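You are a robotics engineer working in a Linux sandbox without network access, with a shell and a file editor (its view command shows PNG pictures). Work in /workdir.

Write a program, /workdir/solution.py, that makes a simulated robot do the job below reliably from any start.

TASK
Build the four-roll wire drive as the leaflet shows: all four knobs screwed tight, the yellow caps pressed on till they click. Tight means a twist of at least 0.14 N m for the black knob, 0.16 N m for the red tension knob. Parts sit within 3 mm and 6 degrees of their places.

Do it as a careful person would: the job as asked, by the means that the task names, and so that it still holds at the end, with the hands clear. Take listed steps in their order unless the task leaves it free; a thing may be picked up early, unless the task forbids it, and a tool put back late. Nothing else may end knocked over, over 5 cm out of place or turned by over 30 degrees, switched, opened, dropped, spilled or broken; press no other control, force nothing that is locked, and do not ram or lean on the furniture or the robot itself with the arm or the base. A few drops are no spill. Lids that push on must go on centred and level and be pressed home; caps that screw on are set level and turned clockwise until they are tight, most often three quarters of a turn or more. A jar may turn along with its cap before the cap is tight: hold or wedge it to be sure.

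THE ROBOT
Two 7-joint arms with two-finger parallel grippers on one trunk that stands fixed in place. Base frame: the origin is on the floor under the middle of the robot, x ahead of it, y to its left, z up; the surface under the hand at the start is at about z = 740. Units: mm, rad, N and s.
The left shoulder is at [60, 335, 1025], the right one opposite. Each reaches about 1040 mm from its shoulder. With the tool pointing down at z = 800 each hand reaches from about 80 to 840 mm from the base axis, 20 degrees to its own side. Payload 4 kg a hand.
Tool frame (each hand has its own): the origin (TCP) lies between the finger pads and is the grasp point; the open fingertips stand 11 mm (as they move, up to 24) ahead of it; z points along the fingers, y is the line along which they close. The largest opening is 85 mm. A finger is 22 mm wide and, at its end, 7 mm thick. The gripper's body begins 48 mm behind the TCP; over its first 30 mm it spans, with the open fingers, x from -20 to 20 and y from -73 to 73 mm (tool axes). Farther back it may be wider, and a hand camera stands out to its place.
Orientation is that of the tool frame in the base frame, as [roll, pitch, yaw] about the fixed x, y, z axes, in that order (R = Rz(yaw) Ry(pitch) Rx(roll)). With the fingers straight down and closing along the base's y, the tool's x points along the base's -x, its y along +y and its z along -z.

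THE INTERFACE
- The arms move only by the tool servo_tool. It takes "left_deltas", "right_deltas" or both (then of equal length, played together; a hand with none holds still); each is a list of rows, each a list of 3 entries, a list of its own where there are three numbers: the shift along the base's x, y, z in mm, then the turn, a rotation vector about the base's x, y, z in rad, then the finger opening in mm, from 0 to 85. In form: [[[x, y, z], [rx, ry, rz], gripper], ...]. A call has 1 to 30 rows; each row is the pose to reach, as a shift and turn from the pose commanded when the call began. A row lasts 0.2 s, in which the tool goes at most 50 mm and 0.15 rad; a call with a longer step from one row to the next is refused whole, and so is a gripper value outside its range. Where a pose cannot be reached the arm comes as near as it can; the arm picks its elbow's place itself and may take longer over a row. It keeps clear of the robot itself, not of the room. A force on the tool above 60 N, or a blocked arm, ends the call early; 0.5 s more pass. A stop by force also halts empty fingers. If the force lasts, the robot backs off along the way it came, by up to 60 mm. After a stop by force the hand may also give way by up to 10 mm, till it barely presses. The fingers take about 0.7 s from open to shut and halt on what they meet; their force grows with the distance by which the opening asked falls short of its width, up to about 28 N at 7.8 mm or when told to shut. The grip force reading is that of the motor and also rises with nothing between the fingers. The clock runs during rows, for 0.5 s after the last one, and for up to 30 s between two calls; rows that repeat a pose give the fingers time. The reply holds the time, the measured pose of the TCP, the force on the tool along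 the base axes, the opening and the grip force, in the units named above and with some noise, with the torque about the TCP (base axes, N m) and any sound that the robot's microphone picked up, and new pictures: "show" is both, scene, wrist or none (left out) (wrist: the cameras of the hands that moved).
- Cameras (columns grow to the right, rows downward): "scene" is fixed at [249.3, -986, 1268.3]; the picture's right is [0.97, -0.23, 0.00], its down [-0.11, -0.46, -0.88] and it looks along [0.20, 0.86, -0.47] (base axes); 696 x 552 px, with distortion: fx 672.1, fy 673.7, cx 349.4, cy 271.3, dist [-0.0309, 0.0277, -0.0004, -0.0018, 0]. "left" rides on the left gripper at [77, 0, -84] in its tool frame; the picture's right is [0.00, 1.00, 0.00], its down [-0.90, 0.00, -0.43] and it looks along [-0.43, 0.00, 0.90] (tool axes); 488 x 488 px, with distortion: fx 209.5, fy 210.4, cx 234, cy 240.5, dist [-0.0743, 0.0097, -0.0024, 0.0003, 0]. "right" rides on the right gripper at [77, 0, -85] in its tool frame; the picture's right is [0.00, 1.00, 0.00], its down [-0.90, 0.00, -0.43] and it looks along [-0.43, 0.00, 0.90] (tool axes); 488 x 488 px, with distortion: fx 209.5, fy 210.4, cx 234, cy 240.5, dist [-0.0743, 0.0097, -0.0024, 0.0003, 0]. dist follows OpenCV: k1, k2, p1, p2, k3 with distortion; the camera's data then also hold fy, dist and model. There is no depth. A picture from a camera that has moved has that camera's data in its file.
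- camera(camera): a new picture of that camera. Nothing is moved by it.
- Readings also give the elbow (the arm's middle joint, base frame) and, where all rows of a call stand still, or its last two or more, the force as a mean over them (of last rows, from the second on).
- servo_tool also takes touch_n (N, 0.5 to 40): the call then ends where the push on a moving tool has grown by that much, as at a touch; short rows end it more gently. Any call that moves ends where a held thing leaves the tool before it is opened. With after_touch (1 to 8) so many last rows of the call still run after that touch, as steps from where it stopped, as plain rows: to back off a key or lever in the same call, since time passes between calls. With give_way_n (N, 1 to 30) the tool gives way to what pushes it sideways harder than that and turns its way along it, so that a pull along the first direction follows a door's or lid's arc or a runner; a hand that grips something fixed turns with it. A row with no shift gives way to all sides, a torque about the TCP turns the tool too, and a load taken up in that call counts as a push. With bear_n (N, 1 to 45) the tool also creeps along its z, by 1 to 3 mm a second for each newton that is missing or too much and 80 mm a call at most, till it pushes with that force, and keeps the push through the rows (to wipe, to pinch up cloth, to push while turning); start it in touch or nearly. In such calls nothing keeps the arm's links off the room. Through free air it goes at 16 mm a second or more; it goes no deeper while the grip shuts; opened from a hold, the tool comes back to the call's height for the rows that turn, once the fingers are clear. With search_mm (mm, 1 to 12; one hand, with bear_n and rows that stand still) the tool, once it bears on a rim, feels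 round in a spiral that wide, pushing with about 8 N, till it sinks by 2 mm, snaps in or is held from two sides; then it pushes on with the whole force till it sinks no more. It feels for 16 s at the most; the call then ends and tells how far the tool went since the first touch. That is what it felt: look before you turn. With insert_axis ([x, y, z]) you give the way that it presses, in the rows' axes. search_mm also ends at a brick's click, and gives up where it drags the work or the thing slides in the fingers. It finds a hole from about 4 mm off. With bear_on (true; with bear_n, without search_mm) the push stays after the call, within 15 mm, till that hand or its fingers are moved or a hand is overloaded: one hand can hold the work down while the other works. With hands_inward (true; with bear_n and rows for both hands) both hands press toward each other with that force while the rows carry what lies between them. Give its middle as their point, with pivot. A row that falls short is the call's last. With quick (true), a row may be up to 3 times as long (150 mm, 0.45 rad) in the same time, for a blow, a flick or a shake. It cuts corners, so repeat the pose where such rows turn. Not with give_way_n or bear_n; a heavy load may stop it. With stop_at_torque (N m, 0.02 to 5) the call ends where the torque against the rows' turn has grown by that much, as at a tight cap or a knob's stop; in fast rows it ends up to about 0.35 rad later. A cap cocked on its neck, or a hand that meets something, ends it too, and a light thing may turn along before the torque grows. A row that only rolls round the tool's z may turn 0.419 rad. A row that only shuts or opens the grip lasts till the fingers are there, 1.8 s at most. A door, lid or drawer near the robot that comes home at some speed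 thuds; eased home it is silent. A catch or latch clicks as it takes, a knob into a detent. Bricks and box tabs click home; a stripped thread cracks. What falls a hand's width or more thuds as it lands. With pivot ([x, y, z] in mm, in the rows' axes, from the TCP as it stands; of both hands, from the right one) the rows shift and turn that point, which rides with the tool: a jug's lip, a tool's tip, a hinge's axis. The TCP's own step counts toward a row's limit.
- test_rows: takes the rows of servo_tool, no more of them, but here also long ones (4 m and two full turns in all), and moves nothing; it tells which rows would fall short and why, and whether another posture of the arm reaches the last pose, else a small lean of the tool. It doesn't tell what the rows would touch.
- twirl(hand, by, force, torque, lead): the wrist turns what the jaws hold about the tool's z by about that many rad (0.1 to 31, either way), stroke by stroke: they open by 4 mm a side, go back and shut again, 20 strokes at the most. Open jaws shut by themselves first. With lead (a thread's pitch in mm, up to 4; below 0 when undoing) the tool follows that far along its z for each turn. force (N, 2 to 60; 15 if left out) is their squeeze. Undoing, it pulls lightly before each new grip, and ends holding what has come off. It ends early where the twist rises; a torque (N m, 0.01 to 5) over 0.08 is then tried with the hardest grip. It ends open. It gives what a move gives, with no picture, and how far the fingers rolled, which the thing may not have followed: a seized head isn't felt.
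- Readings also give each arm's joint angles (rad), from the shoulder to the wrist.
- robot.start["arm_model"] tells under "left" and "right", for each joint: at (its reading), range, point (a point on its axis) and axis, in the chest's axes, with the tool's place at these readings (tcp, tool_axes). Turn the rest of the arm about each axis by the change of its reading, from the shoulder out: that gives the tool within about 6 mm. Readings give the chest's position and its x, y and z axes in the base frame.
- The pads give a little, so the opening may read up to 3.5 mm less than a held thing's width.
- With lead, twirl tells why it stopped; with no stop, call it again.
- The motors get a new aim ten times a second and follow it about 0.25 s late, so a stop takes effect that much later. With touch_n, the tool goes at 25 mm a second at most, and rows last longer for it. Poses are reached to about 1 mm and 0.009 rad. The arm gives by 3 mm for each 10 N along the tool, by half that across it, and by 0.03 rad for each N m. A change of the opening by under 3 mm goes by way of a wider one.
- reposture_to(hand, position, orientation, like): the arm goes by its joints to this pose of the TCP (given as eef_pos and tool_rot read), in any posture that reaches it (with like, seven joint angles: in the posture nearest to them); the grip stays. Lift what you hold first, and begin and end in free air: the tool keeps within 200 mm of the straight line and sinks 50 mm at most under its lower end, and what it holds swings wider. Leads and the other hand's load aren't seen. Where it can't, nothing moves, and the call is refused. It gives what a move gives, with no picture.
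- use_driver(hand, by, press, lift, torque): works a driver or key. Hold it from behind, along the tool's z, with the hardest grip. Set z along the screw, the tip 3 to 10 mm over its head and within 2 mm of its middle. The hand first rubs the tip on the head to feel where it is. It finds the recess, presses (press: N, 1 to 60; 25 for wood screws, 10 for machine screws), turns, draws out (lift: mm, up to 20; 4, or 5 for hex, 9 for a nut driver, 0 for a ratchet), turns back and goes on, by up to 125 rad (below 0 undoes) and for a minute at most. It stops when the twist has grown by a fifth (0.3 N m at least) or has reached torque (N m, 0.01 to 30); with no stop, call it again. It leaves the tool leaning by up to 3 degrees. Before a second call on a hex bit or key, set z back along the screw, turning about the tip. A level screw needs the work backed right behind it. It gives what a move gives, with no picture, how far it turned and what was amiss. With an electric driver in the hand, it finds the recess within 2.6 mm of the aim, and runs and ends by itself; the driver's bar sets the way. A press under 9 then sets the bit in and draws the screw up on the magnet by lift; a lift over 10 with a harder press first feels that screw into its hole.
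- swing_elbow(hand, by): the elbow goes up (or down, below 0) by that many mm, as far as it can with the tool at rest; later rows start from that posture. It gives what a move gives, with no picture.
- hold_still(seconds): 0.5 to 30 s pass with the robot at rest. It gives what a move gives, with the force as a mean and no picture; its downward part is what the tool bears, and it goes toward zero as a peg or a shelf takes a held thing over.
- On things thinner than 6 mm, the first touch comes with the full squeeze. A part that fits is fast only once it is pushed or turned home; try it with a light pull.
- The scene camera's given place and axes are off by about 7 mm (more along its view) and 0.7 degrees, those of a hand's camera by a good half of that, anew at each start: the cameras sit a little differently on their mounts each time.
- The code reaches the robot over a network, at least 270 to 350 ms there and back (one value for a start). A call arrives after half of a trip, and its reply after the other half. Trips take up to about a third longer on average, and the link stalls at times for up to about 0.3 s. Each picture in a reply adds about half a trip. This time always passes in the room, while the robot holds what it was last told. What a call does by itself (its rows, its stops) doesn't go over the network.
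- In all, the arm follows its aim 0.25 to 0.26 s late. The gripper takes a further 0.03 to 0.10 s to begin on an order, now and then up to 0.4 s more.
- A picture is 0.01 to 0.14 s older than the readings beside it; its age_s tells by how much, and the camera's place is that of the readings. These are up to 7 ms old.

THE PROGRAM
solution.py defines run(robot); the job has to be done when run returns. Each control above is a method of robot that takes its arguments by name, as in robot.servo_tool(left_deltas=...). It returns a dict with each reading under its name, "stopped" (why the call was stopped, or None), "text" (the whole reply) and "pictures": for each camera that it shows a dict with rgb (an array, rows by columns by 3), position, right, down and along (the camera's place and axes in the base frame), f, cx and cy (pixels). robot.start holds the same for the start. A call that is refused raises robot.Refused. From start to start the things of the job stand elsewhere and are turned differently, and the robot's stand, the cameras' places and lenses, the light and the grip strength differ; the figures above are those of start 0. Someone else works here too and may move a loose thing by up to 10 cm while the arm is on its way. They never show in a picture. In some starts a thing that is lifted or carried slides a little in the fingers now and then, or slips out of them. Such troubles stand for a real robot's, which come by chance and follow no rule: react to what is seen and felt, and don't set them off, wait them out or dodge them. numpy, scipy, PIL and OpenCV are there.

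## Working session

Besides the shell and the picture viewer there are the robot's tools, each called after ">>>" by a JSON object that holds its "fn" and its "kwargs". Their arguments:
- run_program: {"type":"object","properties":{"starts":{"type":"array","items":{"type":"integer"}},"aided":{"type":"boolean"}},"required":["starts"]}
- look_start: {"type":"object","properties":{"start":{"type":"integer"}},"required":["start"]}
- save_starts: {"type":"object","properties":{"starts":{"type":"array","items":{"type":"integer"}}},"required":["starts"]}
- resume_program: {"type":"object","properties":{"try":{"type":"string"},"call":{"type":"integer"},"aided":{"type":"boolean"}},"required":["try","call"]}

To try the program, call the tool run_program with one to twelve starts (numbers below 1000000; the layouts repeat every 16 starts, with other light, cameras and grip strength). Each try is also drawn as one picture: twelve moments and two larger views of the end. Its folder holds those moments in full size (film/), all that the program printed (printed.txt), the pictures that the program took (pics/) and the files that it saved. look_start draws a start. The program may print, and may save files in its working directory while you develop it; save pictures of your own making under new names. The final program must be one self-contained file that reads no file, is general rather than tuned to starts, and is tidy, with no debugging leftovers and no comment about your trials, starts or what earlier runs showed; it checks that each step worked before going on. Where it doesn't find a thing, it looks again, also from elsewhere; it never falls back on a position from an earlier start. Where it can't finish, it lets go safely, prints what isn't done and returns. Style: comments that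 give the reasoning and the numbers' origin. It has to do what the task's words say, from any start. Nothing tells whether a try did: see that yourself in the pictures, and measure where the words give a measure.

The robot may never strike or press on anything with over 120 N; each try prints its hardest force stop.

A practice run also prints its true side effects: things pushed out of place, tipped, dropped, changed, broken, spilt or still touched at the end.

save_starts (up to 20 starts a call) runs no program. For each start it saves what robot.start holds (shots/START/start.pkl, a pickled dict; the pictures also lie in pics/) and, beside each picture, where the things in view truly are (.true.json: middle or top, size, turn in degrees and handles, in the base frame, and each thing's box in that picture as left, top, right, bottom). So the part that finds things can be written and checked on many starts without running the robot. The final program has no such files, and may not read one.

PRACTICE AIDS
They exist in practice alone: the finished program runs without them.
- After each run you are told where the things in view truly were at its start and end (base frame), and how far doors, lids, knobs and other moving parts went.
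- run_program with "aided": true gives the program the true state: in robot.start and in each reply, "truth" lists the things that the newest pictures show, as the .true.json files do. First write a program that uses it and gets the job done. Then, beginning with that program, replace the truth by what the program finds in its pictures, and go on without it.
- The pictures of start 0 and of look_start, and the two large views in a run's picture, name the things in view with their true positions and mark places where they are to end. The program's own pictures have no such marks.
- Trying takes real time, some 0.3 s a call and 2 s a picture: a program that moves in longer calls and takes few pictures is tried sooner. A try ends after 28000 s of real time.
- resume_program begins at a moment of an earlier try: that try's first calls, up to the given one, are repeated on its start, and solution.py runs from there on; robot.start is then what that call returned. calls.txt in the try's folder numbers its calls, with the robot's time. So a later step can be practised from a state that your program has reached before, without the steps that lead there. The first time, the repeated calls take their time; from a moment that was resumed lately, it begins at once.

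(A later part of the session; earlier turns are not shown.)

```bash
cd /workdir/dev; cat src/00_head.py src/10_geometry.py src/20_shapes.py src/30_gripper.py
```

```text
"""Builds the four-roll wire drive in the order of its leaflet.

The base plate is both the work and the target on which the hand cameras are
calibrated. Each loose part is found by colour, measured by fitting its shape
to the pictures, looked at again just before it is gripped, checked in the
fingers, set in its place and checked there.
"""
import itertools
from copy import copy
from dataclasses import dataclass, field, replace
from functools import cached_property, lru_cache

import cv2
import numpy as np
from scipy import ndimage
from scipy.spatial.transform import Rotation


class Setback(Exception):
    """A step did not work out; it may be tried again."""


# ---------------------------------------------------------------- geometry
# A pose is a 4 x 4 matrix. Lengths are in mm, angles in rad.

EX, EY, EZ = np.eye(3)


def first(entry):
    return entry[0]


def norm(v):
    return float(np.linalg.norm(v))


def unit(v):
    v = np.asarray(v, float)
    return v / np.maximum(np.linalg.norm(v, axis=-1, keepdims=True), 1e-9)


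def wrap(angle, period=2 * np.pi):
    return (angle + period / 2) % period - period / 2


def turn(rotvec):
    return cv2.Rodrigues(np.array(rotvec, float))[0]


def rotvec_of(rot):
    return Rotation.from_matrix(rot).as_rotvec()


def angle_between(a, b):
    return float(np.arccos(np.clip(unit(a) @ unit(b), -1, 1)))


def swing(a, b):
    """The shortest turn that takes direction a to direction b."""
    axis = np.cross(a, b)
    if norm(axis) < 1e-9:
        axis = np.cross(a, EX if abs(unit(a)[0]) < 0.9 else EY)
    return turn(unit(axis) * angle_between(a, b))


def pose_of(place=(0, 0, 0), rot=np.eye(3)):
    pose = np.eye(4)
    pose[:3, :3], pose[:3, 3] = rot, place
    return pose


def inverse(pose):
    return pose_of(-pose[:3, :3].T @ pose[:3, 3], pose[:3, :3].T)


def apply(pose, points):
    return np.asarray(points, float) @ pose[:3, :3].T + pose[:3, 3]


def moved(pose, shift=(0, 0, 0), rot=np.eye(3)):
    """The pose shifted, and turned about its own origin, in base axes."""
    return pose_of(pose[:3, 3] + shift, rot @ pose[:3, :3])


def turned_about(pose, point, rot):
    return pose_of(point, rot) @ moved(pose, -point)


def at_height(pose, z):
    return moved(pose, EZ * (z - pose[2, 3]))


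def tilt_of(pose):
    return angle_between(pose[:3, 2], EZ)


def yaw_of(pose):
    return np.arctan2(pose[1, 0], pose[0, 0])


def apart(a, b):
    """How far two poses differ: in place (mm) and in turn (rad)."""
    return np.array([norm((a - b)[:3, 3]), norm(rotvec_of(a[:3, :3] @ b[:3, :3].T))])


def lattice(xs, ys, zs):
    return np.stack(np.meshgrid(xs, ys, zs, indexing="ij"), -1).reshape(-1, 3).astype(float)


class Solid:
    """A convex body: an outline, scaled to a list of (z, scale) levels."""

    def __init__(self, outline, levels, colour, at=(0, 0), spacing=2.0):
        self.colour = colour
        n, m = len(outline), len(levels)
        grid = np.array([np.c_[outline * s + at, np.full(n, z)] for z, s in levels])
        self.corners = grid.reshape(-1, 3)
        along = np.roll(grid, -1, 1) - grid
        sides = unit(np.cross(along[:-1], grid[1:] - grid[:-1])).reshape(-1, 3)
        self.normals = np.vstack([sides, -EZ, EZ])
        anchors = np.vstack([grid[:-1].reshape(-1, 3), grid[0, 0], grid[-1, 0]])
        self.offsets = np.sum(self.normals * anchors, 1)
        edges = []
        for j, k in itertools.product(range(m), range(n)):
            below = (j - 1) * n + k if j else len(sides)
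            above = j * n + k if j < m - 1 else len(sides) + 1
            edges.append((grid[j, k], along[j, k], below, above))
            if j < m - 1:
                edges.append((grid[j, k], grid[j + 1, k] - grid[j, k], above, j * n + (k - 1) % n))
        points, tangents, faces = [], [], []
        for start, span, a, b in edges:
            count = int(norm(span) / spacing + 0.63) or 1
            points += [start + span * (i + 0.5) / count for i in range(count)]
            tangents += [unit(span)] * count
            faces += [(a, b)] * count
        self.points, self.tangents, self.faces = map(np.array, (points, tangents, faces))
        pairs = self.normals[self.faces]
        self.outward = unit(pairs.sum(1))
        self.sharp = np.sum(pairs[:, 0] * pairs[:, 1], 1) < 0.3
        self.middle = self.corners.mean(0)
        self.radius = np.linalg.norm(self.corners - self.middle, axis=1).max()

    def entry(self, eye, points):
        """Where the rays from eye enter the body (1 is at the point), else inf."""
        rays = points - eye
        result = np.full(len(rays), np.inf)
        near = np.linalg.norm(np.cross(unit(rays), self.middle - eye), axis=1) < self.radius
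        slope = rays[near] @ self.normals.T
        slope[np.abs(slope) < 1e-9] = 1e-9
        t = (self.offsets - self.normals @ eye) / slope
        enters = np.where(slope < 0, t, 0).max(1)
        leaves = np.where(slope > 0, t, np.inf).min(1)
        result[near] = np.where(enters < leaves, enters, np.inf)
        return result


def circle(n=24):
    angles = np.arange(n) * 2 * np.pi / n
    return np.c_[np.cos(angles), np.sin(angles)]


def rectangle(length, width):
    return np.array([[1, 1], [-1, 1], [-1, -1], [1, -1]]) * [length / 2, width / 2]


def lathe(levels, colour, at=(0, 0), n=24):
    """A turned body from (z, radius) levels."""
    return Solid(circle(n), levels, colour, at)


def block(length, width, low, high, colour, at=(0, 0), spacing=2.0):
    return Solid(rectangle(length, width), [(low, 1), (high, 1)], colour, at, spacing)


# ------------------------------------------------------------------ the kit
# Sizes were measured by fitting these shapes to close pictures. The plate's
# frame lies in the middle of its top face, x toward the pressure arms.

BENCH_Z = 740       # from the task; only a first guess, the pictures refine it
BENCH_DROP = 60     # the bench lies this far below the plate's top,
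BOARD_DROP = 50     # and the wooden board under the plate this far
PLATE_SIZE = (120, 250)

SHAFTS = [(-10.35, 45), (-10.35, -45)]
PINION_PIN = (-24, 0)
END_SOCKETS = [(10.1, 82), (10.1, -82)]
MID_SOCKET = (10.1, 0)
PIVOTS = [(30.5, 13), (30.5, -13)]
AXLES = [(30.5, 45), (30.5, -45)]
STUDS = [(30.5, 104), (30.5, -104)]
BOLTS = list(itertools.product((52.5, -50), (110.4, -110.4)))

PLATE = [
    block(119.2, 248.9, -8, 0, "blue", spacing=4.1),    # inside its rounded edge
    block(19.5, 30.4, 0, 6.6, "steel", MID_SOCKET),
    lathe([(0, 4), (13.7, 4), (16.7, 2.2)], "steel", PINION_PIN),
    *(block(19.5, 21.6, 0, 6.6, "steel", at) for at in END_SOCKETS),
    *(lathe([(0, 5), (23.2, 5), (24.2, 4)], "steel", at) for at in SHAFTS),
    *(lathe([(24.2, 3), (32.1, 3), (33.6, 1.8)], "steel", at) for at in SHAFTS),
    *(lathe([(0, 4), (15.6, 4), (18.6, 2.2)], "steel", at) for at in PIVOTS),
    *(lathe([(0, 4), (11.1, 4), (12.1, 3.2)], "steel", at) for at in STUDS),
    *(lathe([(12.1, 3), (22, 3), (23.5, 1.8)], "steel", at) for at in STUDS),
    *(lathe([(0, 4), (3, 4)], "steel", at, 12) for at in BOLTS),
]
LETTERING = block(10, 51, -1, 0, "white", (-51, 70))


def hole(radius, z, at=(0, 0)):
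    """The mouth of a hole, as a thin patch on a face."""
    return lathe([(z - 0.1, radius), (z + 0.1, radius)], "hole", at, 16)


def disc(radius, bore, colour):
    return [lathe([(0, radius), (12, radius)], colour, n=48), hole(bore, 12)]


def seats(places, z, yaw=0.0):
    return [pose_of((x, y, z), turn(EZ * np.copysign(yaw, y))) for x, y in places]


QUARTER = np.pi / 2
ACROSS, ALONG = (QUARTER, -QUARTER), (0.0, np.pi)   # headings at which the pads close along x, y


@dataclass(eq=False)
class Handle:
    """Where a part may be gripped."""
    width: float        # between the pads
    band: tuple         # from the fingertips up to its top: the heights that the pads touch
    headings: tuple = ()    # of the hand; any will do if it is round
    floor: float = 0    # what the fingers must stay above
    frame: np.ndarray = field(default_factory=pose_of)      # of these figures, in the part's frame


@dataclass(eq=False)
class Kind:
    """A kind of part. Its frame lies in the middle of its foot."""
    name: str
    solids: list
    handles: list
    seats: list         # where parts of this kind end, in the plate's frame
    entry: float        # how far over its seat it first meets its pin or socket
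    headings: tuple     # of the hand over the seat, at which the fingers miss the neighbours
    drop: float = 0     # how far it slides home by itself, since a neighbour stops the fingers
    period: float = 0   # the turn about z after which it is as before; 0 if it is round
    two_sided: bool = False     # either end may be up
    clicks: bool = False
    twist: float = 0.0          # N m, from the task

    @cached_property
    def points(self):
        """Points along all its edges."""
        return np.vstack([np.vstack([solid.corners, solid.points])
                          for solid in self.solids if solid.colour != "hole"])

    @cached_property
    def middle(self):
        return EZ * self.points[:, 2].max() / 2

    def form(self, pose):
        """Its reach in 26 directions, and its axis: alike for poses in which it looks alike."""
        solids = self.solids[:1] if self.two_sided else self.solids
        reaches = [(apply(pose, solid.corners) @ lattice(*[(-1, 0, 1)] * 3).T).max(0)
                   for solid in solids]
        return np.hstack([*reaches, 10 * pose[:3, 2] * (not self.two_sided)])


# In the order of the leaflet's steps 2 to 9.
KINDS = [
    Kind("white gear", disc(26.2, 5.3, "white"), [Handle(50.3, (3, 12))],
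         seats(SHAFTS, 0), 33.6, ACROSS, two_sided=True),
    Kind("brass pinion", disc(21, 4.3, "brass"), [Handle(41, (3, 12))],
         seats([PINION_PIN], 0), 16.7, ACROSS, drop=5, two_sided=True),
    Kind("brass wire guide", [block(15, 13, 0, 36, "brass")],
         [Handle(13.3, (18, 36), ALONG), Handle(15.3, (18, 36), ACROSS)],
         seats(END_SOCKETS, 0, QUARTER), 6.6, ACROSS + ALONG, period=np.pi, two_sided=True),
    Kind("white wire guide", [block(24, 13, 0, 36, "white")],
         [Handle(13.3, (21, 36), ALONG), Handle(24.3, (21, 36), ACROSS)],
         seats([MID_SOCKET], 0, QUARTER), 6.6, ACROSS + ALONG, period=np.pi, two_sided=True),
    Kind("pressure arm",
         [block(112, 19, 0, 12, "steel"), lathe([(12, 4), (31, 4), (34, 2.2)], "pin", (-13.5, 0)),
          hole(4.3, 12, (45.5, 0)), hole(4.3, 12, (-45.5, 0))],
         [Handle(19, (3, 12), ALONG), Handle(8, (15, 31), floor=12, frame=pose_of(-13.5 * EX))],
         seats([(30.5, 58.5), (30.5, -58.5)], 0, QUARTER), 23.5, ACROSS, drop=10, period=2 * np.pi),
    Kind("grooved drive roll", disc(20, 5.3, "steel"), [Handle(40, (3, 12))],
         seats(SHAFTS, 12), 21.6, ACROSS, two_sided=True),
    Kind("black pressure roll", disc(19.8, 4.3, "black"), [Handle(39.3, (3, 12))],
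         seats(AXLES, 12), 22, ALONG, drop=5, two_sided=True),
    Kind("yellow axle cap", [lathe([(0, 7.9), (15.6, 7.6)], "yellow")], [Handle(16, (6, 16))],
         seats(AXLES, 24), 10, ACROSS + ALONG, clicks=True),
    Kind("black knob",
         [lathe([(7.2, 12), (10.5, 14.4), (21.5, 14.4), (24, 12.6)], "black", n=6),
          lathe([(0, 7.4), (7.2, 7.4)], "brass"), hole(3.3, 0)], [Handle(26.7, (10, 24))],
         seats(SHAFTS, 24), 9.6, (), twist=0.14),
    Kind("red tension knob",
         [lathe([(28, 10.7), (29, 11.7), (45, 11.7), (46, 10.7)], "red"),
          lathe([(0, 8), (28, 8)], "red")], [Handle(22.8, (30, 46))],
         seats(STUDS, 12), 11.5, (), twist=0.16),
]


@dataclass(eq=False)
class Part:
    kind: Kind
    pose: np.ndarray
    views: list = field(default_factory=list)   # those that show it where it lies now,
    merit: float = 0                            # and how well
    stray: bool = False     # it has fallen on or against something, at any height and angle

    @property
    def middle(self):
        return apply(self.pose, self.kind.middle)

    def pinches(self):
        """Makeshift Handles across its middle as it lies, from every side."""
        for yaw in np.arange(12) * np.pi / 12:
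            frame = inverse(self.pose) @ pose_of(self.middle, turn(EZ * yaw))
            points = np.abs(apply(inverse(frame), self.kind.points))
            _, half, top = points[points[:, 0] < 20].max(0)     # of what the pads may meet
            if half < 28:
                yield Handle(2 * half, (-5, top), ALONG, -np.inf, frame)

    def sits_on(self, seat):
        """Whether it is on a seat, if not yet pressed or screwed home."""
        lowered = at_height(self.pose, seat[2, 3])
        return (abs(self.pose[2, 3] - seat[2, 3]) < min(self.kind.entry - 1, 9)
                and np.allclose(self.kind.form(lowered), self.kind.form(seat), rtol=0, atol=5))

    def overlaps(self, other):
        """Whether its middle lies within 3 mm of the other's outline, seen from above."""
        outline = cv2.convexHull(np.float32(apply(other.pose, other.kind.points)[:, :2]))
        return cv2.pointPolygonTest(outline, self.middle[:2].tolist(), True) > -3


# -------------------------------------------------------------- the gripper
# Its shape in the tool frame, after the task's figures and the pictures.

WIDE_OPEN, PAD_WIDTH = 85, 22
CAMERA = pose_of((76.85, 0, -84.35), turn(-0.4436 * EY) @ turn(np.pi / 2 * EZ))


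def fingertip(gap):
    """How far the fingertips stand ahead of the TCP: they ride on 57.5 mm links."""
    return np.sqrt(57.5 ** 2 - (gap / 2 - 5.5) ** 2) - 33


@lru_cache(maxsize=None)
def finger_pieces(gap):
    """Points on the convex pieces of both fingers and of the palm."""
    pad = lattice(np.linspace(-11, 11, 7), (0, 4, 8), (0, 5, 10, 19, 28, 37))
    knuckle = [(x, y, z) for x in (-14, 0, 14)
               for y, z in ((6, 22), (12, 22), (17, 29), (22, 36), (31, 48), (31, 60), (6, 48))]
    links = [(x, y, z) for x in (-20, 0, 20)
             for y, z in ((1, 40), (13, 39), (24, 60), (24, 75), (-1, 48))]
    pieces = [(np.array(piece) * (1, 1, -1) + (0, gap / 2, fingertip(gap))) * (1, side, 1)
              for piece in (pad, knuckle, links) for side in (1, -1)]
    return pieces + [lattice((-30, 0, 30), (-40, -20, 0, 20, 40), (-48, -75))]


@lru_cache(maxsize=None)
def hand_points(gap):
    """Points all over the hand, with its camera and the wrist, to test for room."""
    wrist = [np.c_[46 * circle(12), np.full(12, z)] for z in (-90, -140, -200, -260, -320)]
    camera = lattice((60, 85, 112), (-26, 0, 26), (-68, -115))
    bulge = lattice((85,), (-45, 0, 45), (-130, -170))
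    box = lattice((-64,), (-20, 0, 20), (-72, -105, -135))      # opposite the camera
    return np.vstack([*finger_pieces(gap), *wrist, camera, bulge, box])
```

```bash
cd /workdir/dev; cat src/40_vision.py src/50_hand.py
```

```text
# ------------------------------------------------------------------- vision

BLUE = np.array([77, 99, 112.0])    # each camera is balanced to see the plate in this hue

# Colours as measured in balanced pictures: mean and spread of redness, yellowness and
# brightness, and the surfaces that may look so. Metal mirrors the room, black has a sheen.
PALETTE = [
    ((0.16, 0.24, 5.05), (0.04, 0.028, 0.25), dict(wood=1, bench=1)),
    ((0.2, 0.2, 4.45), (0.03, 0.035, 0.2), dict(wood=1, bench=1)),
    ((0.01, 0.24, 4.8), (0.05, 0.025, 0.25), dict(wood=0.5, green=1, bench=1)),
    ((-0.15, 0.24, 4.75), (0.045, 0.035, 0.3), dict(green=1, bench=1)),
    ((-0.08, 0.16, 4.2), (0.04, 0.04, 0.22), dict(green=1, bench=1)),
    ((-0.22, 0.0, 4.6), (0.05, 0.03, 0.35), dict(blue=1)),
    ((0.22, 0.58, 4.9), (0.1, 0.08, 0.35), dict(brass=1, yellow=0.7)),
    ((0.34, 0.43, 4.2), (0.05, 0.09, 0.22), dict(brass=1, yellow=0.5)),
    ((0.16, 0.9, 5.1), (0.08, 0.12, 0.35), dict(brass=0.7, yellow=1)),
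    ((0.02, 0.55, 5.2), (0.05, 0.12, 0.2), dict(brass=0.9, yellow=1)),
    ((-0.01, 0.32, 5.2), (0.035, 0.06, 0.13), dict(brass=0.9, yellow=1)),
    ((0.92, -0.35, 4.25), (0.13, 0.1, 0.35), dict(red=1)),
    ((0.02, 0.06, 5.35), (0.03, 0.028, 0.15), dict(white=1, steel=0.9, pin=0.6)),
    ((0.07, 0.12, 4.8), (0.04, 0.03, 0.28), dict(white=1, steel=0.8, pin=1, black=0.2)),
    ((0.02, 0.02, 5.1), (0.04, 0.03, 0.22), dict(white=0.9, steel=1, pin=1, black=0.3)),
    ((0.05, 0.0, 4.6), (0.045, 0.035, 0.15), dict(white=0.5, steel=1, pin=1, black=0.8)),
    ((0.07, -0.02, 4.1), (0.05, 0.045, 0.22), dict(white=0.2, steel=0.5, pin=1, black=1)),
]
SURFACES = sorted({surface for _, _, surfaces in PALETTE for surface in surfaces} | {"hole"})


def traits(rgb):
    """Redness, yellowness and brightness."""
    r, g, b = np.moveaxis(np.log(np.float32(rgb) + 10), -1, 0)
    return np.array([r - g, g - b - (r - g) / 2, g])


def sample(image, pixels, how=cv2.INTER_LINEAR):
    grid = np.float32(pixels).reshape(-1, pixels.shape[-2], 2)
    return cv2.remap(image, grid, None, how).reshape(pixels.shape[:-1] + image.shape[2:])


class View:
    """One picture of a hand's camera."""

    def __init__(self, picture, hand):
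        self.picture, self.hand, self.gap = picture, hand, round(hand.gap)
        axes = np.column_stack([picture[name] for name in ("right", "down", "along")])
        self.given = pose_of(picture["position"], turn(rotvec_of(axes)))
        self.tool = self.given @ inverse(CAMERA)
        self.focal = np.array([picture["f"], picture["fy"]])
        self.centre = np.array([picture["cx"], picture["cy"]])

    @property
    def pose(self):
        return self.given @ self.hand.mount

    @property
    def eye(self):
        return self.pose[:3, 3]

    def project(self, points):
        """Pixels of base-frame points, by OpenCV's lens model."""
        local = (points - self.eye) @ self.pose[:3, :3]
        x, y = np.clip(local[..., :2] / np.maximum(local[..., 2:], 1), -3, 3).T
        k1, k2, p1, p2, k3 = self.picture["dist"]
        r = x * x + y * y
        radial = 1 + r * (k1 + r * (k2 + r * k3))
        bent = [x * radial + 2 * p1 * x * y + p2 * (r + 2 * x * x),
                y * radial + 2 * p2 * x * y + p1 * (r + 2 * y * y)]
        return np.array(bent).T * self.focal + self.centre

    def on_level(self, pixels, z):
        """Where the rays through these pixels meet the level z."""
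        bent = ((pixels - self.centre) / self.focal).reshape(-1, 1, 2)
        flat = cv2.undistortPoints(bent, np.eye(3), np.array(self.picture["dist"]))[:, 0]
        rays = np.c_[flat, np.ones(len(flat))] @ self.pose[:3, :3].T
        return self.eye + rays * (z - self.eye[2]) / np.minimum(rays[:, 2:], -0.01)

    def fill(self, canvas, points, value, origin=(0, 0)):
        """Paints the convex hull of the points, placed to a sixteenth of a pixel."""
        pixels = np.round((self.project(points) - origin) * 16).astype(np.int32)
        cv2.fillConvexPoly(canvas, cv2.convexHull(pixels), value, cv2.LINE_8, 4)

    @cached_property
    def clear(self):
        """1 where the hand's own fingers do not hide the room."""
        mask = np.ones(self.picture["rgb"].shape[:2], np.uint8)
        for piece in finger_pieces(self.gap):
            self.fill(mask, apply(self.tool, piece), 0)
        return cv2.erode(mask, np.ones((5, 5)), borderValue=0, borderType=cv2.BORDER_CONSTANT)

    def sees(self, pixels):
        return sample(self.clear, pixels, cv2.INTER_NEAREST) > 0

    @cached_property
    def layers(self):
        """For each surface, how much each pixel looks like it (0 to 255)."""
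        seen = traits(self.picture["rgb"] * self.hand.gain)
        likely = np.array([sum(((trait - m) / s) ** 2 for trait, m, s in zip(seen, mean, spread))
                           for mean, spread, _ in self.hand.palette])
        likely = (1 + likely / 4) ** -4     # heavy tails, for the blends along edges
        looks = np.float32([[surfaces.get(surface, 0.7 if surface == "hole" else 0)
                             for _, _, surfaces in self.hand.palette] for surface in SURFACES])
        return np.uint8(np.tensordot(looks, likely / likely.sum(0), 1) * 255)

    def blind_to(self, known):
        """This view without the colours that the known (solid, pose) pairs account for."""
        due = np.zeros_like(self.layers)
        for solid, pose in known:
            self.fill(due[SURFACES.index(solid.colour)], apply(pose, solid.corners), 1)
        explained = np.max(self.layers * ndimage.maximum_filter(due, (1, 3, 3)), 0)
        view = copy(self)
        view.layers = self.layers - np.minimum(self.layers, explained)
        return view

    def likeness(self, surfaces, pixels):
        """How much the pixels look like the surfaces with these indices (0 to 1)."""
        _, rows, columns = self.layers.shape
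        stacked = pixels + np.multiply.outer(surfaces, (0, rows))
        return sample(self.layers.reshape(-1, columns), stacked) / 255


class Edges:
    """Points on the outlines and creases of a shape, as far as a view shows them.

    Screens are (solid, pose) pairs that may stand in the way.
    """

    def __init__(self, solids, pose, view, screens=()):
        eye = apply(inverse(pose), view.eye)
        found = []
        for solid in solids:
            facing = (solid.normals @ eye > solid.offsets)[solid.faces]
            outline = facing[:, 0] != facing[:, 1]
            keep = np.flatnonzero(outline | facing.all(1) & solid.sharp)
            for other in solids:
                if other is not solid:      # an edge vanishes even in front of its own colour
                    t = other.entry(eye, solid.points[keep])
                    keep = keep[np.isinf(t) if other.colour == solid.colour else t > 0.995]
            found.append((solid.points[keep], solid.tangents[keep], solid.outward[keep],
                          np.full(len(keep), SURFACES.index(solid.colour)), outline[keep]))
        points, tangents, outward, surfaces, outline = map(np.concatenate, zip(*found))
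        world = apply(pose, [points, points + 0.1 * tangents, points + 0.1 * outward])
        pixels, ahead, beside = view.project(world)
        normals = unit(ahead - pixels)[:, ::-1] * (1, -1)
        normals *= np.sign(np.sum(normals * (beside - pixels), 1, keepdims=True))
        keep = view.sees(pixels)
        for solid, place in screens:
            back = inverse(place)
            keep &= solid.entry(apply(back, view.eye), apply(back, world[0])) > 0.99
        self.view, self.count = view, keep.sum()
        self.points, self.pixels, self.normals, self.surfaces, self.outline = (
            array[keep] for array in (world[0], pixels, normals, surfaces, outline))

    def pulls(self):
        """By how many pixels each edge moves outward for a mm along each base axis."""
        nudged = self.view.project(self.points + 0.1 * np.eye(3)[:, None])
        return np.sum((nudged - self.pixels) * self.normals, 2).T / 0.1

    def contrasts(self, shifts):
        """For each shift of the shape, how much its colour falls off across its outline."""
        view, middle = self.view, self.points.mean(0)
        pixels = self.pixels + (view.project(middle + shifts) - view.project(middle))[:, None]
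        inner, outer = (view.likeness(self.surfaces, pixels + way * self.normals)
                        for way in (-2, 2))
        return (inner - 0.7 * outer) @ self.outline

    def offsets(self, reach):
        """How far along each normal the picture's edge lies (pixels), and how sure it is."""
        steps = np.arange(-reach - 2, reach + 2.01, 0.5)
        pixels = self.pixels + self.normals * steps[:, None, None]
        rgb = sample(self.view.picture["rgb"], pixels, cv2.INTER_CUBIC) * self.view.hand.gain
        slope = rgb[2:] - rgb[:-2]
        # A change of hue counts for more than one of brightness, which shadows also make.
        strength = np.linalg.norm(slope - 0.6 * slope.mean(2, keepdims=True), axis=2)
        before, here, after = strength[1:-3], strength[2:-2], strength[3:-1]
        own = self.view.likeness(self.surfaces, pixels)
        suits = (0.25 + own[:-6]) * (1.25 - own[6:] * self.outline)
        near = np.exp(-0.5 * (steps[3:-3, None] / reach) ** 2)
        best = np.argmax(here * suits * near * (here >= np.maximum(before, after)), 0)
        before, here, after, level = (array[best, np.arange(self.count)]
                                      for array in (before, here, after, rgb[3:-3, :, 1]))
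        peak = np.clip((before - after) / np.minimum(before - 2 * here + after, -1e-6), -1, 1)
        return steps[3:-3][best] + peak / 4, np.minimum(here / (4 + 0.08 * level), 1)


def shown_edges(solids, pose, views, screens):
    found = (Edges(solids, pose, view, screens) for view in views)
    return [edges for edges in found if edges.count]


def slide(solids, pose, views, shifts, screens=()):
    """The pose, moved by that one of the shifts which suits the colours best."""
    total = sum(edges.contrasts(shifts) for edges in shown_edges(solids, pose, views, screens))
    return moved(pose, shifts[np.argmax(total - 0.01 * np.linalg.norm(shifts, axis=1))])


def fit(solids, pose, views, spread, reaches, axes=np.eye(3), screens=(), hands=()):
    """The pose, near the given one, whose edges match the views best.

    Spread is how far the pose may be off: three shifts and three turns, along
    the given axes. Each reach (pixels) is one round of searching for edges.
    The camera mounts of the listed hands are fitted along with the pose.
    """
    spread = np.r_[spread, [4, 4, 4, 0.01, 0.01, 0.01] * len(hands)]    # the task's figures
    stiffness = 1 / np.maximum(spread, 1e-5) ** 2
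    total = np.zeros(len(spread))
    for reach in reaches:
        middle = apply(pose, solids[0].middle)
        found = []
        for edges in shown_edges(solids, pose, views, screens):
            pulls, view = edges.pulls(), edges.view
            columns = [pulls @ axes, np.cross(edges.points - middle, pulls) @ axes]
            for hand in hands:
                seen = -view.pose[:3, :3] * (hand is view.hand)
                columns += [pulls @ seen, np.cross(edges.points - view.eye, pulls) @ seen]
            found.append((np.hstack(columns), *edges.offsets(reach)))
        if not found:
            break
        slopes, offsets, sure = map(np.concatenate, zip(*found))
        step = np.zeros(len(spread))
        for scale in reach * np.array([1, 0.5, 0.3, 0.2, 0.2, 0.2]):    # outliers fade out
            weighted = slopes.T * sure / (1 + ((offsets - slopes @ step) / scale) ** 2)
            step = np.linalg.solve(weighted @ slopes + np.diag(stiffness),
                                   weighted @ offsets - stiffness * total)
        total += step
        pose = pose_of(middle + axes @ step[:3], turn(axes @ step[3:6])) @ moved(pose, -middle)
        for hand, change in zip(hands, step[6:].reshape(-1, 6)):
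            hand.mount = hand.mount @ pose_of(change[:3], turn(change[3:]))
    return pose


@dataclass(order=True)
class Match:
    """How well a shape at a pose accounts for some views."""
    merit: float    # ranks rivals: the area (mm^2) explained, with a bonus for each edge found
    colour: float   # the share of its area that has its colour
    edges: float    # the share of its edges that the views show
    pose: np.ndarray = field(compare=False)
    kind: Kind = field(compare=False)

    @property
    def good(self):
        return self.colour > 0.4 and self.edges > 0.3 and self.colour + self.edges > 0.9


def bore_sign(pose, view):
    """Above 0 if a view shows the dark bore in the foot of a cap, below 0 if it is missing."""
    sight = unit(apply(inverse(pose), view.eye))
    pixels = view.project(apply(pose, np.outer((-6, -1, 1, 6), unit(np.cross(sight, EZ)))))
    if sight[2] > -0.3 or not view.sees(pixels).all():
        return 0
    light = np.log(sample(view.picture["rgb"], pixels).sum(1) + 10.0)
    return -sight[2] * (min(light @ (0.5, -0.5, -0.5, 0.5), 0.4) - 0.13)


def judge(kind, pose, views, screens=(), backdrop=None):
    """The Match of a part. Backdrop tells which pixels would show something else without it."""
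    solids = kind.solids
    merit, colours, hits = 0, [[0]], [[0]]
    for edges in shown_edges(solids, pose, views, screens):
        view = edges.view
        offsets, sure = edges.offsets(2)
        hits.append(sure * np.exp(-(offsets / 0.9) ** 2))
        corners = view.project(apply(pose, np.vstack([solid.corners for solid in solids])))
        low, high = np.int32(np.clip([corners.min(0) - 1, corners.max(0) + 2], 0, len(view.clear)))
        labels = np.zeros((high - low)[::-1], np.uint8)
        for solid in sorted(solids, key=lambda solid: -norm(apply(pose, solid.middle) - view.eye)):
            if solid.colour != "hole":
                view.fill(labels, apply(pose, solid.corners), SURFACES.index(solid.colour) + 1, low)
        labels *= view.clear[low[1]:high[1], low[0]:high[0]]
        pixels = np.argwhere(labels)[:, ::-1] + low
        own = view.layers[labels[labels > 0] - 1, pixels[:, 1], pixels[:, 0]] / 255
        colours.append(own)
        telling = backdrop(view, pixels) if backdrop and len(pixels) else True
        area = ((view.eye[2] - BENCH_Z) / view.focal[0]) ** 2      # of a pixel
        merit += area * np.sum(own - np.where(telling, 0.4, 0.75)) + 4 * np.sum(hits[-1] - 0.3)
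        if kind.clicks:
            merit += 500 * bore_sign(pose, view)
    return Match(merit / max(len(views), 1), np.concatenate(colours).mean(),
                 np.concatenate(hits).mean(), pose, kind)


# ----------------------------------------------------------------- the arms

UPPER_ARM, FOREARM, WRIST = 420.8, 314.3, 309.5     # from robot.start["arm_model"]
ROW_SHIFT, ROW_TURN, ROW_ROLL = 45, 0.14, 0.41      # just inside servo_tool's limits
MAX_ROWS = 30
MAX_ROLL = 2.7      # the last joint's range, less what the elbow's swing may use up


def tool_axes(heading, lean=(0, 0, 0)):
    """Fingers down with the camera toward the heading, then turned by lean."""
    return turn(lean) @ turn(EZ * heading) @ np.diag([1.0, -1, -1])


def way_out(tool):
    """The direction nearest to upward in which the pads can slide off a part."""
    return unit(EZ - tool[2, 1] * tool[:3, 1])


def paced(way, stride=ROW_SHIFT):
    """A pose for each row along a way of (place, lean, heading); it starts and ends gently."""
    shifts, leans, rolls = (np.linalg.norm(part, axis=1)
                            for part in np.split(np.diff(way, axis=0), (3, 6), axis=1))
    rows = np.r_[0, np.cumsum(np.maximum(shifts / stride, (leans + rolls) / ROW_TURN))]
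    count = int(np.ceil(rows[-1] + 1.5))
    steps = np.minimum(1, np.minimum(np.arange(1, count + 1) / 2, np.arange(count, 0, -1) / 3))
    times = np.cumsum(steps) / steps.sum() * rows[-1]
    stops = np.column_stack([np.interp(times, rows, column) for column in np.transpose(way)])
    return [pose_at(stop) for stop in stops]


def pose_at(stop):
    return pose_of(stop[:3], tool_axes(stop[6], stop[3:6]))


@dataclass
class Load:
    """A part in the fingers."""
    part: Part
    handle: Handle
    grip: np.ndarray    # the tool's pose in the part's frame


class Hand:
    """One arm with its gripper and camera."""

    def __init__(self, robot, name):
        self.robot, self.name, self.reply = robot, name, robot.start
        self.side = 1 if name == "left" else -1
        self.shoulder = np.array([60, 332 * self.side, 1025.0])
        self.mount = np.eye(4)      # from the camera's given pose to its true one
        self.gain = np.ones(3)      # white balance
        self.palette = list(PALETTE)
        self.bias = np.zeros(3)     # from the TCP's reading to where the camera's place puts it
        self.opening = WIDE_OPEN
        self.load = None
        self.clicked = False
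        self.aim = self.pose        # rows count from the pose commanded last
        self.view = View(robot.start["pictures"][name], self)

    def reading(self, key):
        return np.array(self.reply[f"{self.name}_{key}"], float)

    @property
    def pose(self):
        rot = Rotation.from_euler("xyz", self.reading("tool_rot")).as_matrix()
        return pose_of(self.reading("eef_pos") + self.bias, rot)

    @property
    def gap(self):
        return float(self.reading("finger_gap"))

    @property
    def roll(self):
        return self.stance(self.aim)[4]

    @property
    def twist(self):
        """How far the upper arm has rolled from its plain posture."""
        return abs(self.reading("joint angles")[2])

    def stance(self, pose):
        """With the elbow up: the wrist's distance and bearing, and its three joints' angles."""
        wrist = apply(pose, -WRIST * EZ) - self.shoulder
        reach, bearing = norm(wrist), np.arctan2(wrist[1], wrist[0])
        corner = (FOREARM ** 2 + reach ** 2 - UPPER_ARM ** 2) / (2 * FOREARM * reach)
        pitch = np.arccos(wrist[2] / reach) + np.arccos(np.clip(corner, -1, 1))
        rot = (turn(EZ * bearing) @ turn(EY * pitch)).T @ pose[:3, :3]
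        return (reach, bearing, np.arctan2(rot[1, 2], rot[0, 2]), angle_between(rot[:, 2], EZ),
                np.arctan2(rot[2, 1], rot[2, 0]))

    def strain(self, pose):
        """0 for an easy pose, more near a limit of the arm or near the trunk, inf beyond."""
        reach, _, swivel, bend, roll = self.stance(pose)
        wrist, camera = apply(pose, [-WRIST * EZ, CAMERA[:3, 3]])
        spare = np.array([(reach - 275) / 40, (720 - reach) / 40, (1.7 - abs(swivel)) / 0.5,
                          (bend - 0.2) / 0.3, (1.98 - bend) / 0.25, (MAX_ROLL - abs(roll)) / 0.3,
                          (wrist[0] - 200) / 80, (camera[0] - 170) / 60])
        return np.inf if spare.min() < 0 else np.maximum(1 - spare, 0).sum()

    def span(self, start, end):
        """Two poses as (place, lean, heading), to turn the way which the last joint allows."""
        ends = []
        for pose in (start, end):
            _, bearing, _, _, roll = self.stance(pose)
            if abs(roll) > 2.9:     # half a turn, as at the start: the joint tells which way round
                roll = np.copysign(np.pi, -self.side * self.reading("joint angles")[6])
            lean = swing(-EZ, pose[:3, 2])
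            heading = bearing + roll + wrap(yaw_of(lean.T @ pose[:3, :3]) - bearing - roll)
            ends.append(np.r_[pose[:3, 3], rotvec_of(lean), heading])
        change = wrap(ends[1][6] - ends[0][6])
        if abs(change) < 0.3 and norm((end - start)[:3, 3]) < 100:
            ends[1][6] = ends[0][6] + change
        return np.array(ends)

    def line(self, start, end, stride=ROW_SHIFT):
        return paced(self.span(start, end), stride)

    def rows(self, path):
        rows, spin = [], np.zeros(3)
        for pose in path:
            short = rotvec_of(pose[:3, :3] @ self.aim[:3, :3].T)
            long = short - 2 * np.pi * unit(short)
            spin = short if norm(short - spin) <= norm(long - spin) else long
            rows.append([(pose - self.aim)[:3, 3].tolist(), spin.tolist(), float(self.opening)])
        return {f"{self.name}_deltas": rows}

    def take(self, reply, aim):
        """Notes a reply, and keeps track of the pose that the robot is aiming at.

        A stop or a pose out of reach resets that aim. The arm follows it within
        about 1 mm and 0.009 rad, so whatever is off by more is an error of the aim.
        """
        self.reply = reply
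        self.clicked |= "snap" in reply["text"]
        if self.name in reply.get("pictures", ()):
            self.view = View(reply["pictures"][self.name], self)
            bias = self.view.tool[:3, 3] - self.reading("eef_pos")
            aim, self.bias = moved(aim, bias - self.bias), bias
        off = np.r_[(self.pose - aim)[:3, 3], rotvec_of(self.pose[:3, :3] @ aim[:3, :3].T)]
        play = np.repeat([1.2, 0.009], 3)
        if reply["stopped"]:
            play *= (np.abs(off) < 2 * play) * ("measured one" not in reply["stopped"])
        off -= np.clip(off, -play, play)
        self.aim = moved(aim, off[:3], turn(off[3:]))

    def follow(self, path, **options):
        return play({self: path}, **options)

    def move(self, goal, stride=ROW_SHIFT, **options):
        return self.follow(self.line(self.aim, goal, stride), **options)

    def lower(self, goal, push, stride=4):
        """Goes down to a goal, or till it pushes so hard (N). Gives the height that is left.

        A jolt can pass for a touch, so only a second touch at the same height counts.
        """
        left = (self.pose - goal)[2, 3]
        for _ in range(4):
            self.move(goal, stride, touch_n=push)
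            before, left = left, (self.pose - goal)[2, 3]
            if left < 2 or left > before - 1.5:
                break
        return left

    def reposture(self, joints):
        """Goes by the joints to the posture nearest to these angles, and ends where it was."""
        try:
            reply = self.robot.reposture_to(hand=self.name, like=joints,
                                            position=self.reading("eef_pos").tolist(),
                                            orientation=self.reading("tool_rot").tolist())
        except self.robot.Refused:      # nothing has moved, and the arm can work on as it is
            return
        self.take(reply, self.pose)

    def let_go(self):
        """Opens the fingers, draws them off the part and takes a picture."""
        self.load, self.opening = None, min(self.gap + 8, WIDE_OPEN)
        away = moved(self.aim, way_out(self.aim) * 40)
        self.follow([self.aim] + self.line(self.aim, away, 25) + [away], show="wrist")

    def holds(self):
        """Whether its load is still between the pads, which give by 3.5 mm at most."""
        return self.load is not None and self.gap > self.load.handle.width - 4

    def measure_grip(self):
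        """Updates the load's place in the fingers from the last picture. False if that fails.

        The pads fix it along the closing line. Its height is known from the grip,
        better than one picture can tell it, unless it has clearly slid since.
        """
        load, view = self.load, self.view
        kind, expected = load.part.kind, view.tool @ inverse(load.grip)
        spin = 0.01 if load.handle.headings else 0.3

        def seen(sink, tip, reaches):
            spread = (2, 0.2, sink, 0.005, tip, spin)
            pose = fit(kind.solids, expected, [view], spread, reaches, view.tool[:3, :3])
            return judge(kind, pose, [view])

        firm, slid = seen(0.3, 0.03, (5, 3, 2, 2)), seen(3, 0.1, (9, 7, 5, 3, 2, 2))
        has_slid = any(apart(slid.pose, expected) > (2.5, 0.1)) and slid.edges > firm.edges + 0.08
        match = slid if has_slid else firm
        log('held', *[(np.r_[(view.tool[:3, :3].T @ (apply(m.pose, kind.middle) - apply(expected, kind.middle)))[::2], (view.tool[:3, :3].T @ rotvec_of(m.pose[:3, :3] @ expected[:3, :3].T))[1], m.edges]).round(2) for m in (firm, slid)], 'SLID' * int(has_slid), truth_near(apply(match.pose, kind.middle)))  # DEV
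        note('held', kind=KINDS.index(kind), grip=load.grip, handle=(kind.handles + [load.handle]).index(load.handle))  # DEV
        if match.edges > 0.3:
            load.grip = inverse(match.pose) @ view.tool
        return match.edges > 0.3


def play(paths, show=None, **options):
    """Takes hands along their paths together. Gives the reason if that was stopped."""
    length = max(map(len, paths.values()))
    for start in range(0, length, MAX_ROWS):
        steps = range(start, min(start + MAX_ROWS, length))
        pieces = {hand: [path[min(step, len(path) - 1)] for step in steps]
                  for hand, path in paths.items() if path}
        if show and steps.stop == length:
            options["show"] = show
        for hand, piece in pieces.items():
            options.update(hand.rows(piece))
        try:
            reply = hand.robot.servo_tool(**options)
        except hand.robot.Refused as refusal:
            raise Setback(f"a move was refused: {refusal}") from refusal
        for hand, piece in pieces.items():
            hand.take(reply, piece[-1])
        if reply["stopped"]:
            return reply["stopped"]
    return None


def check(stopped):
    if stopped:
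        raise Setback(stopped.split(";")[0])
```

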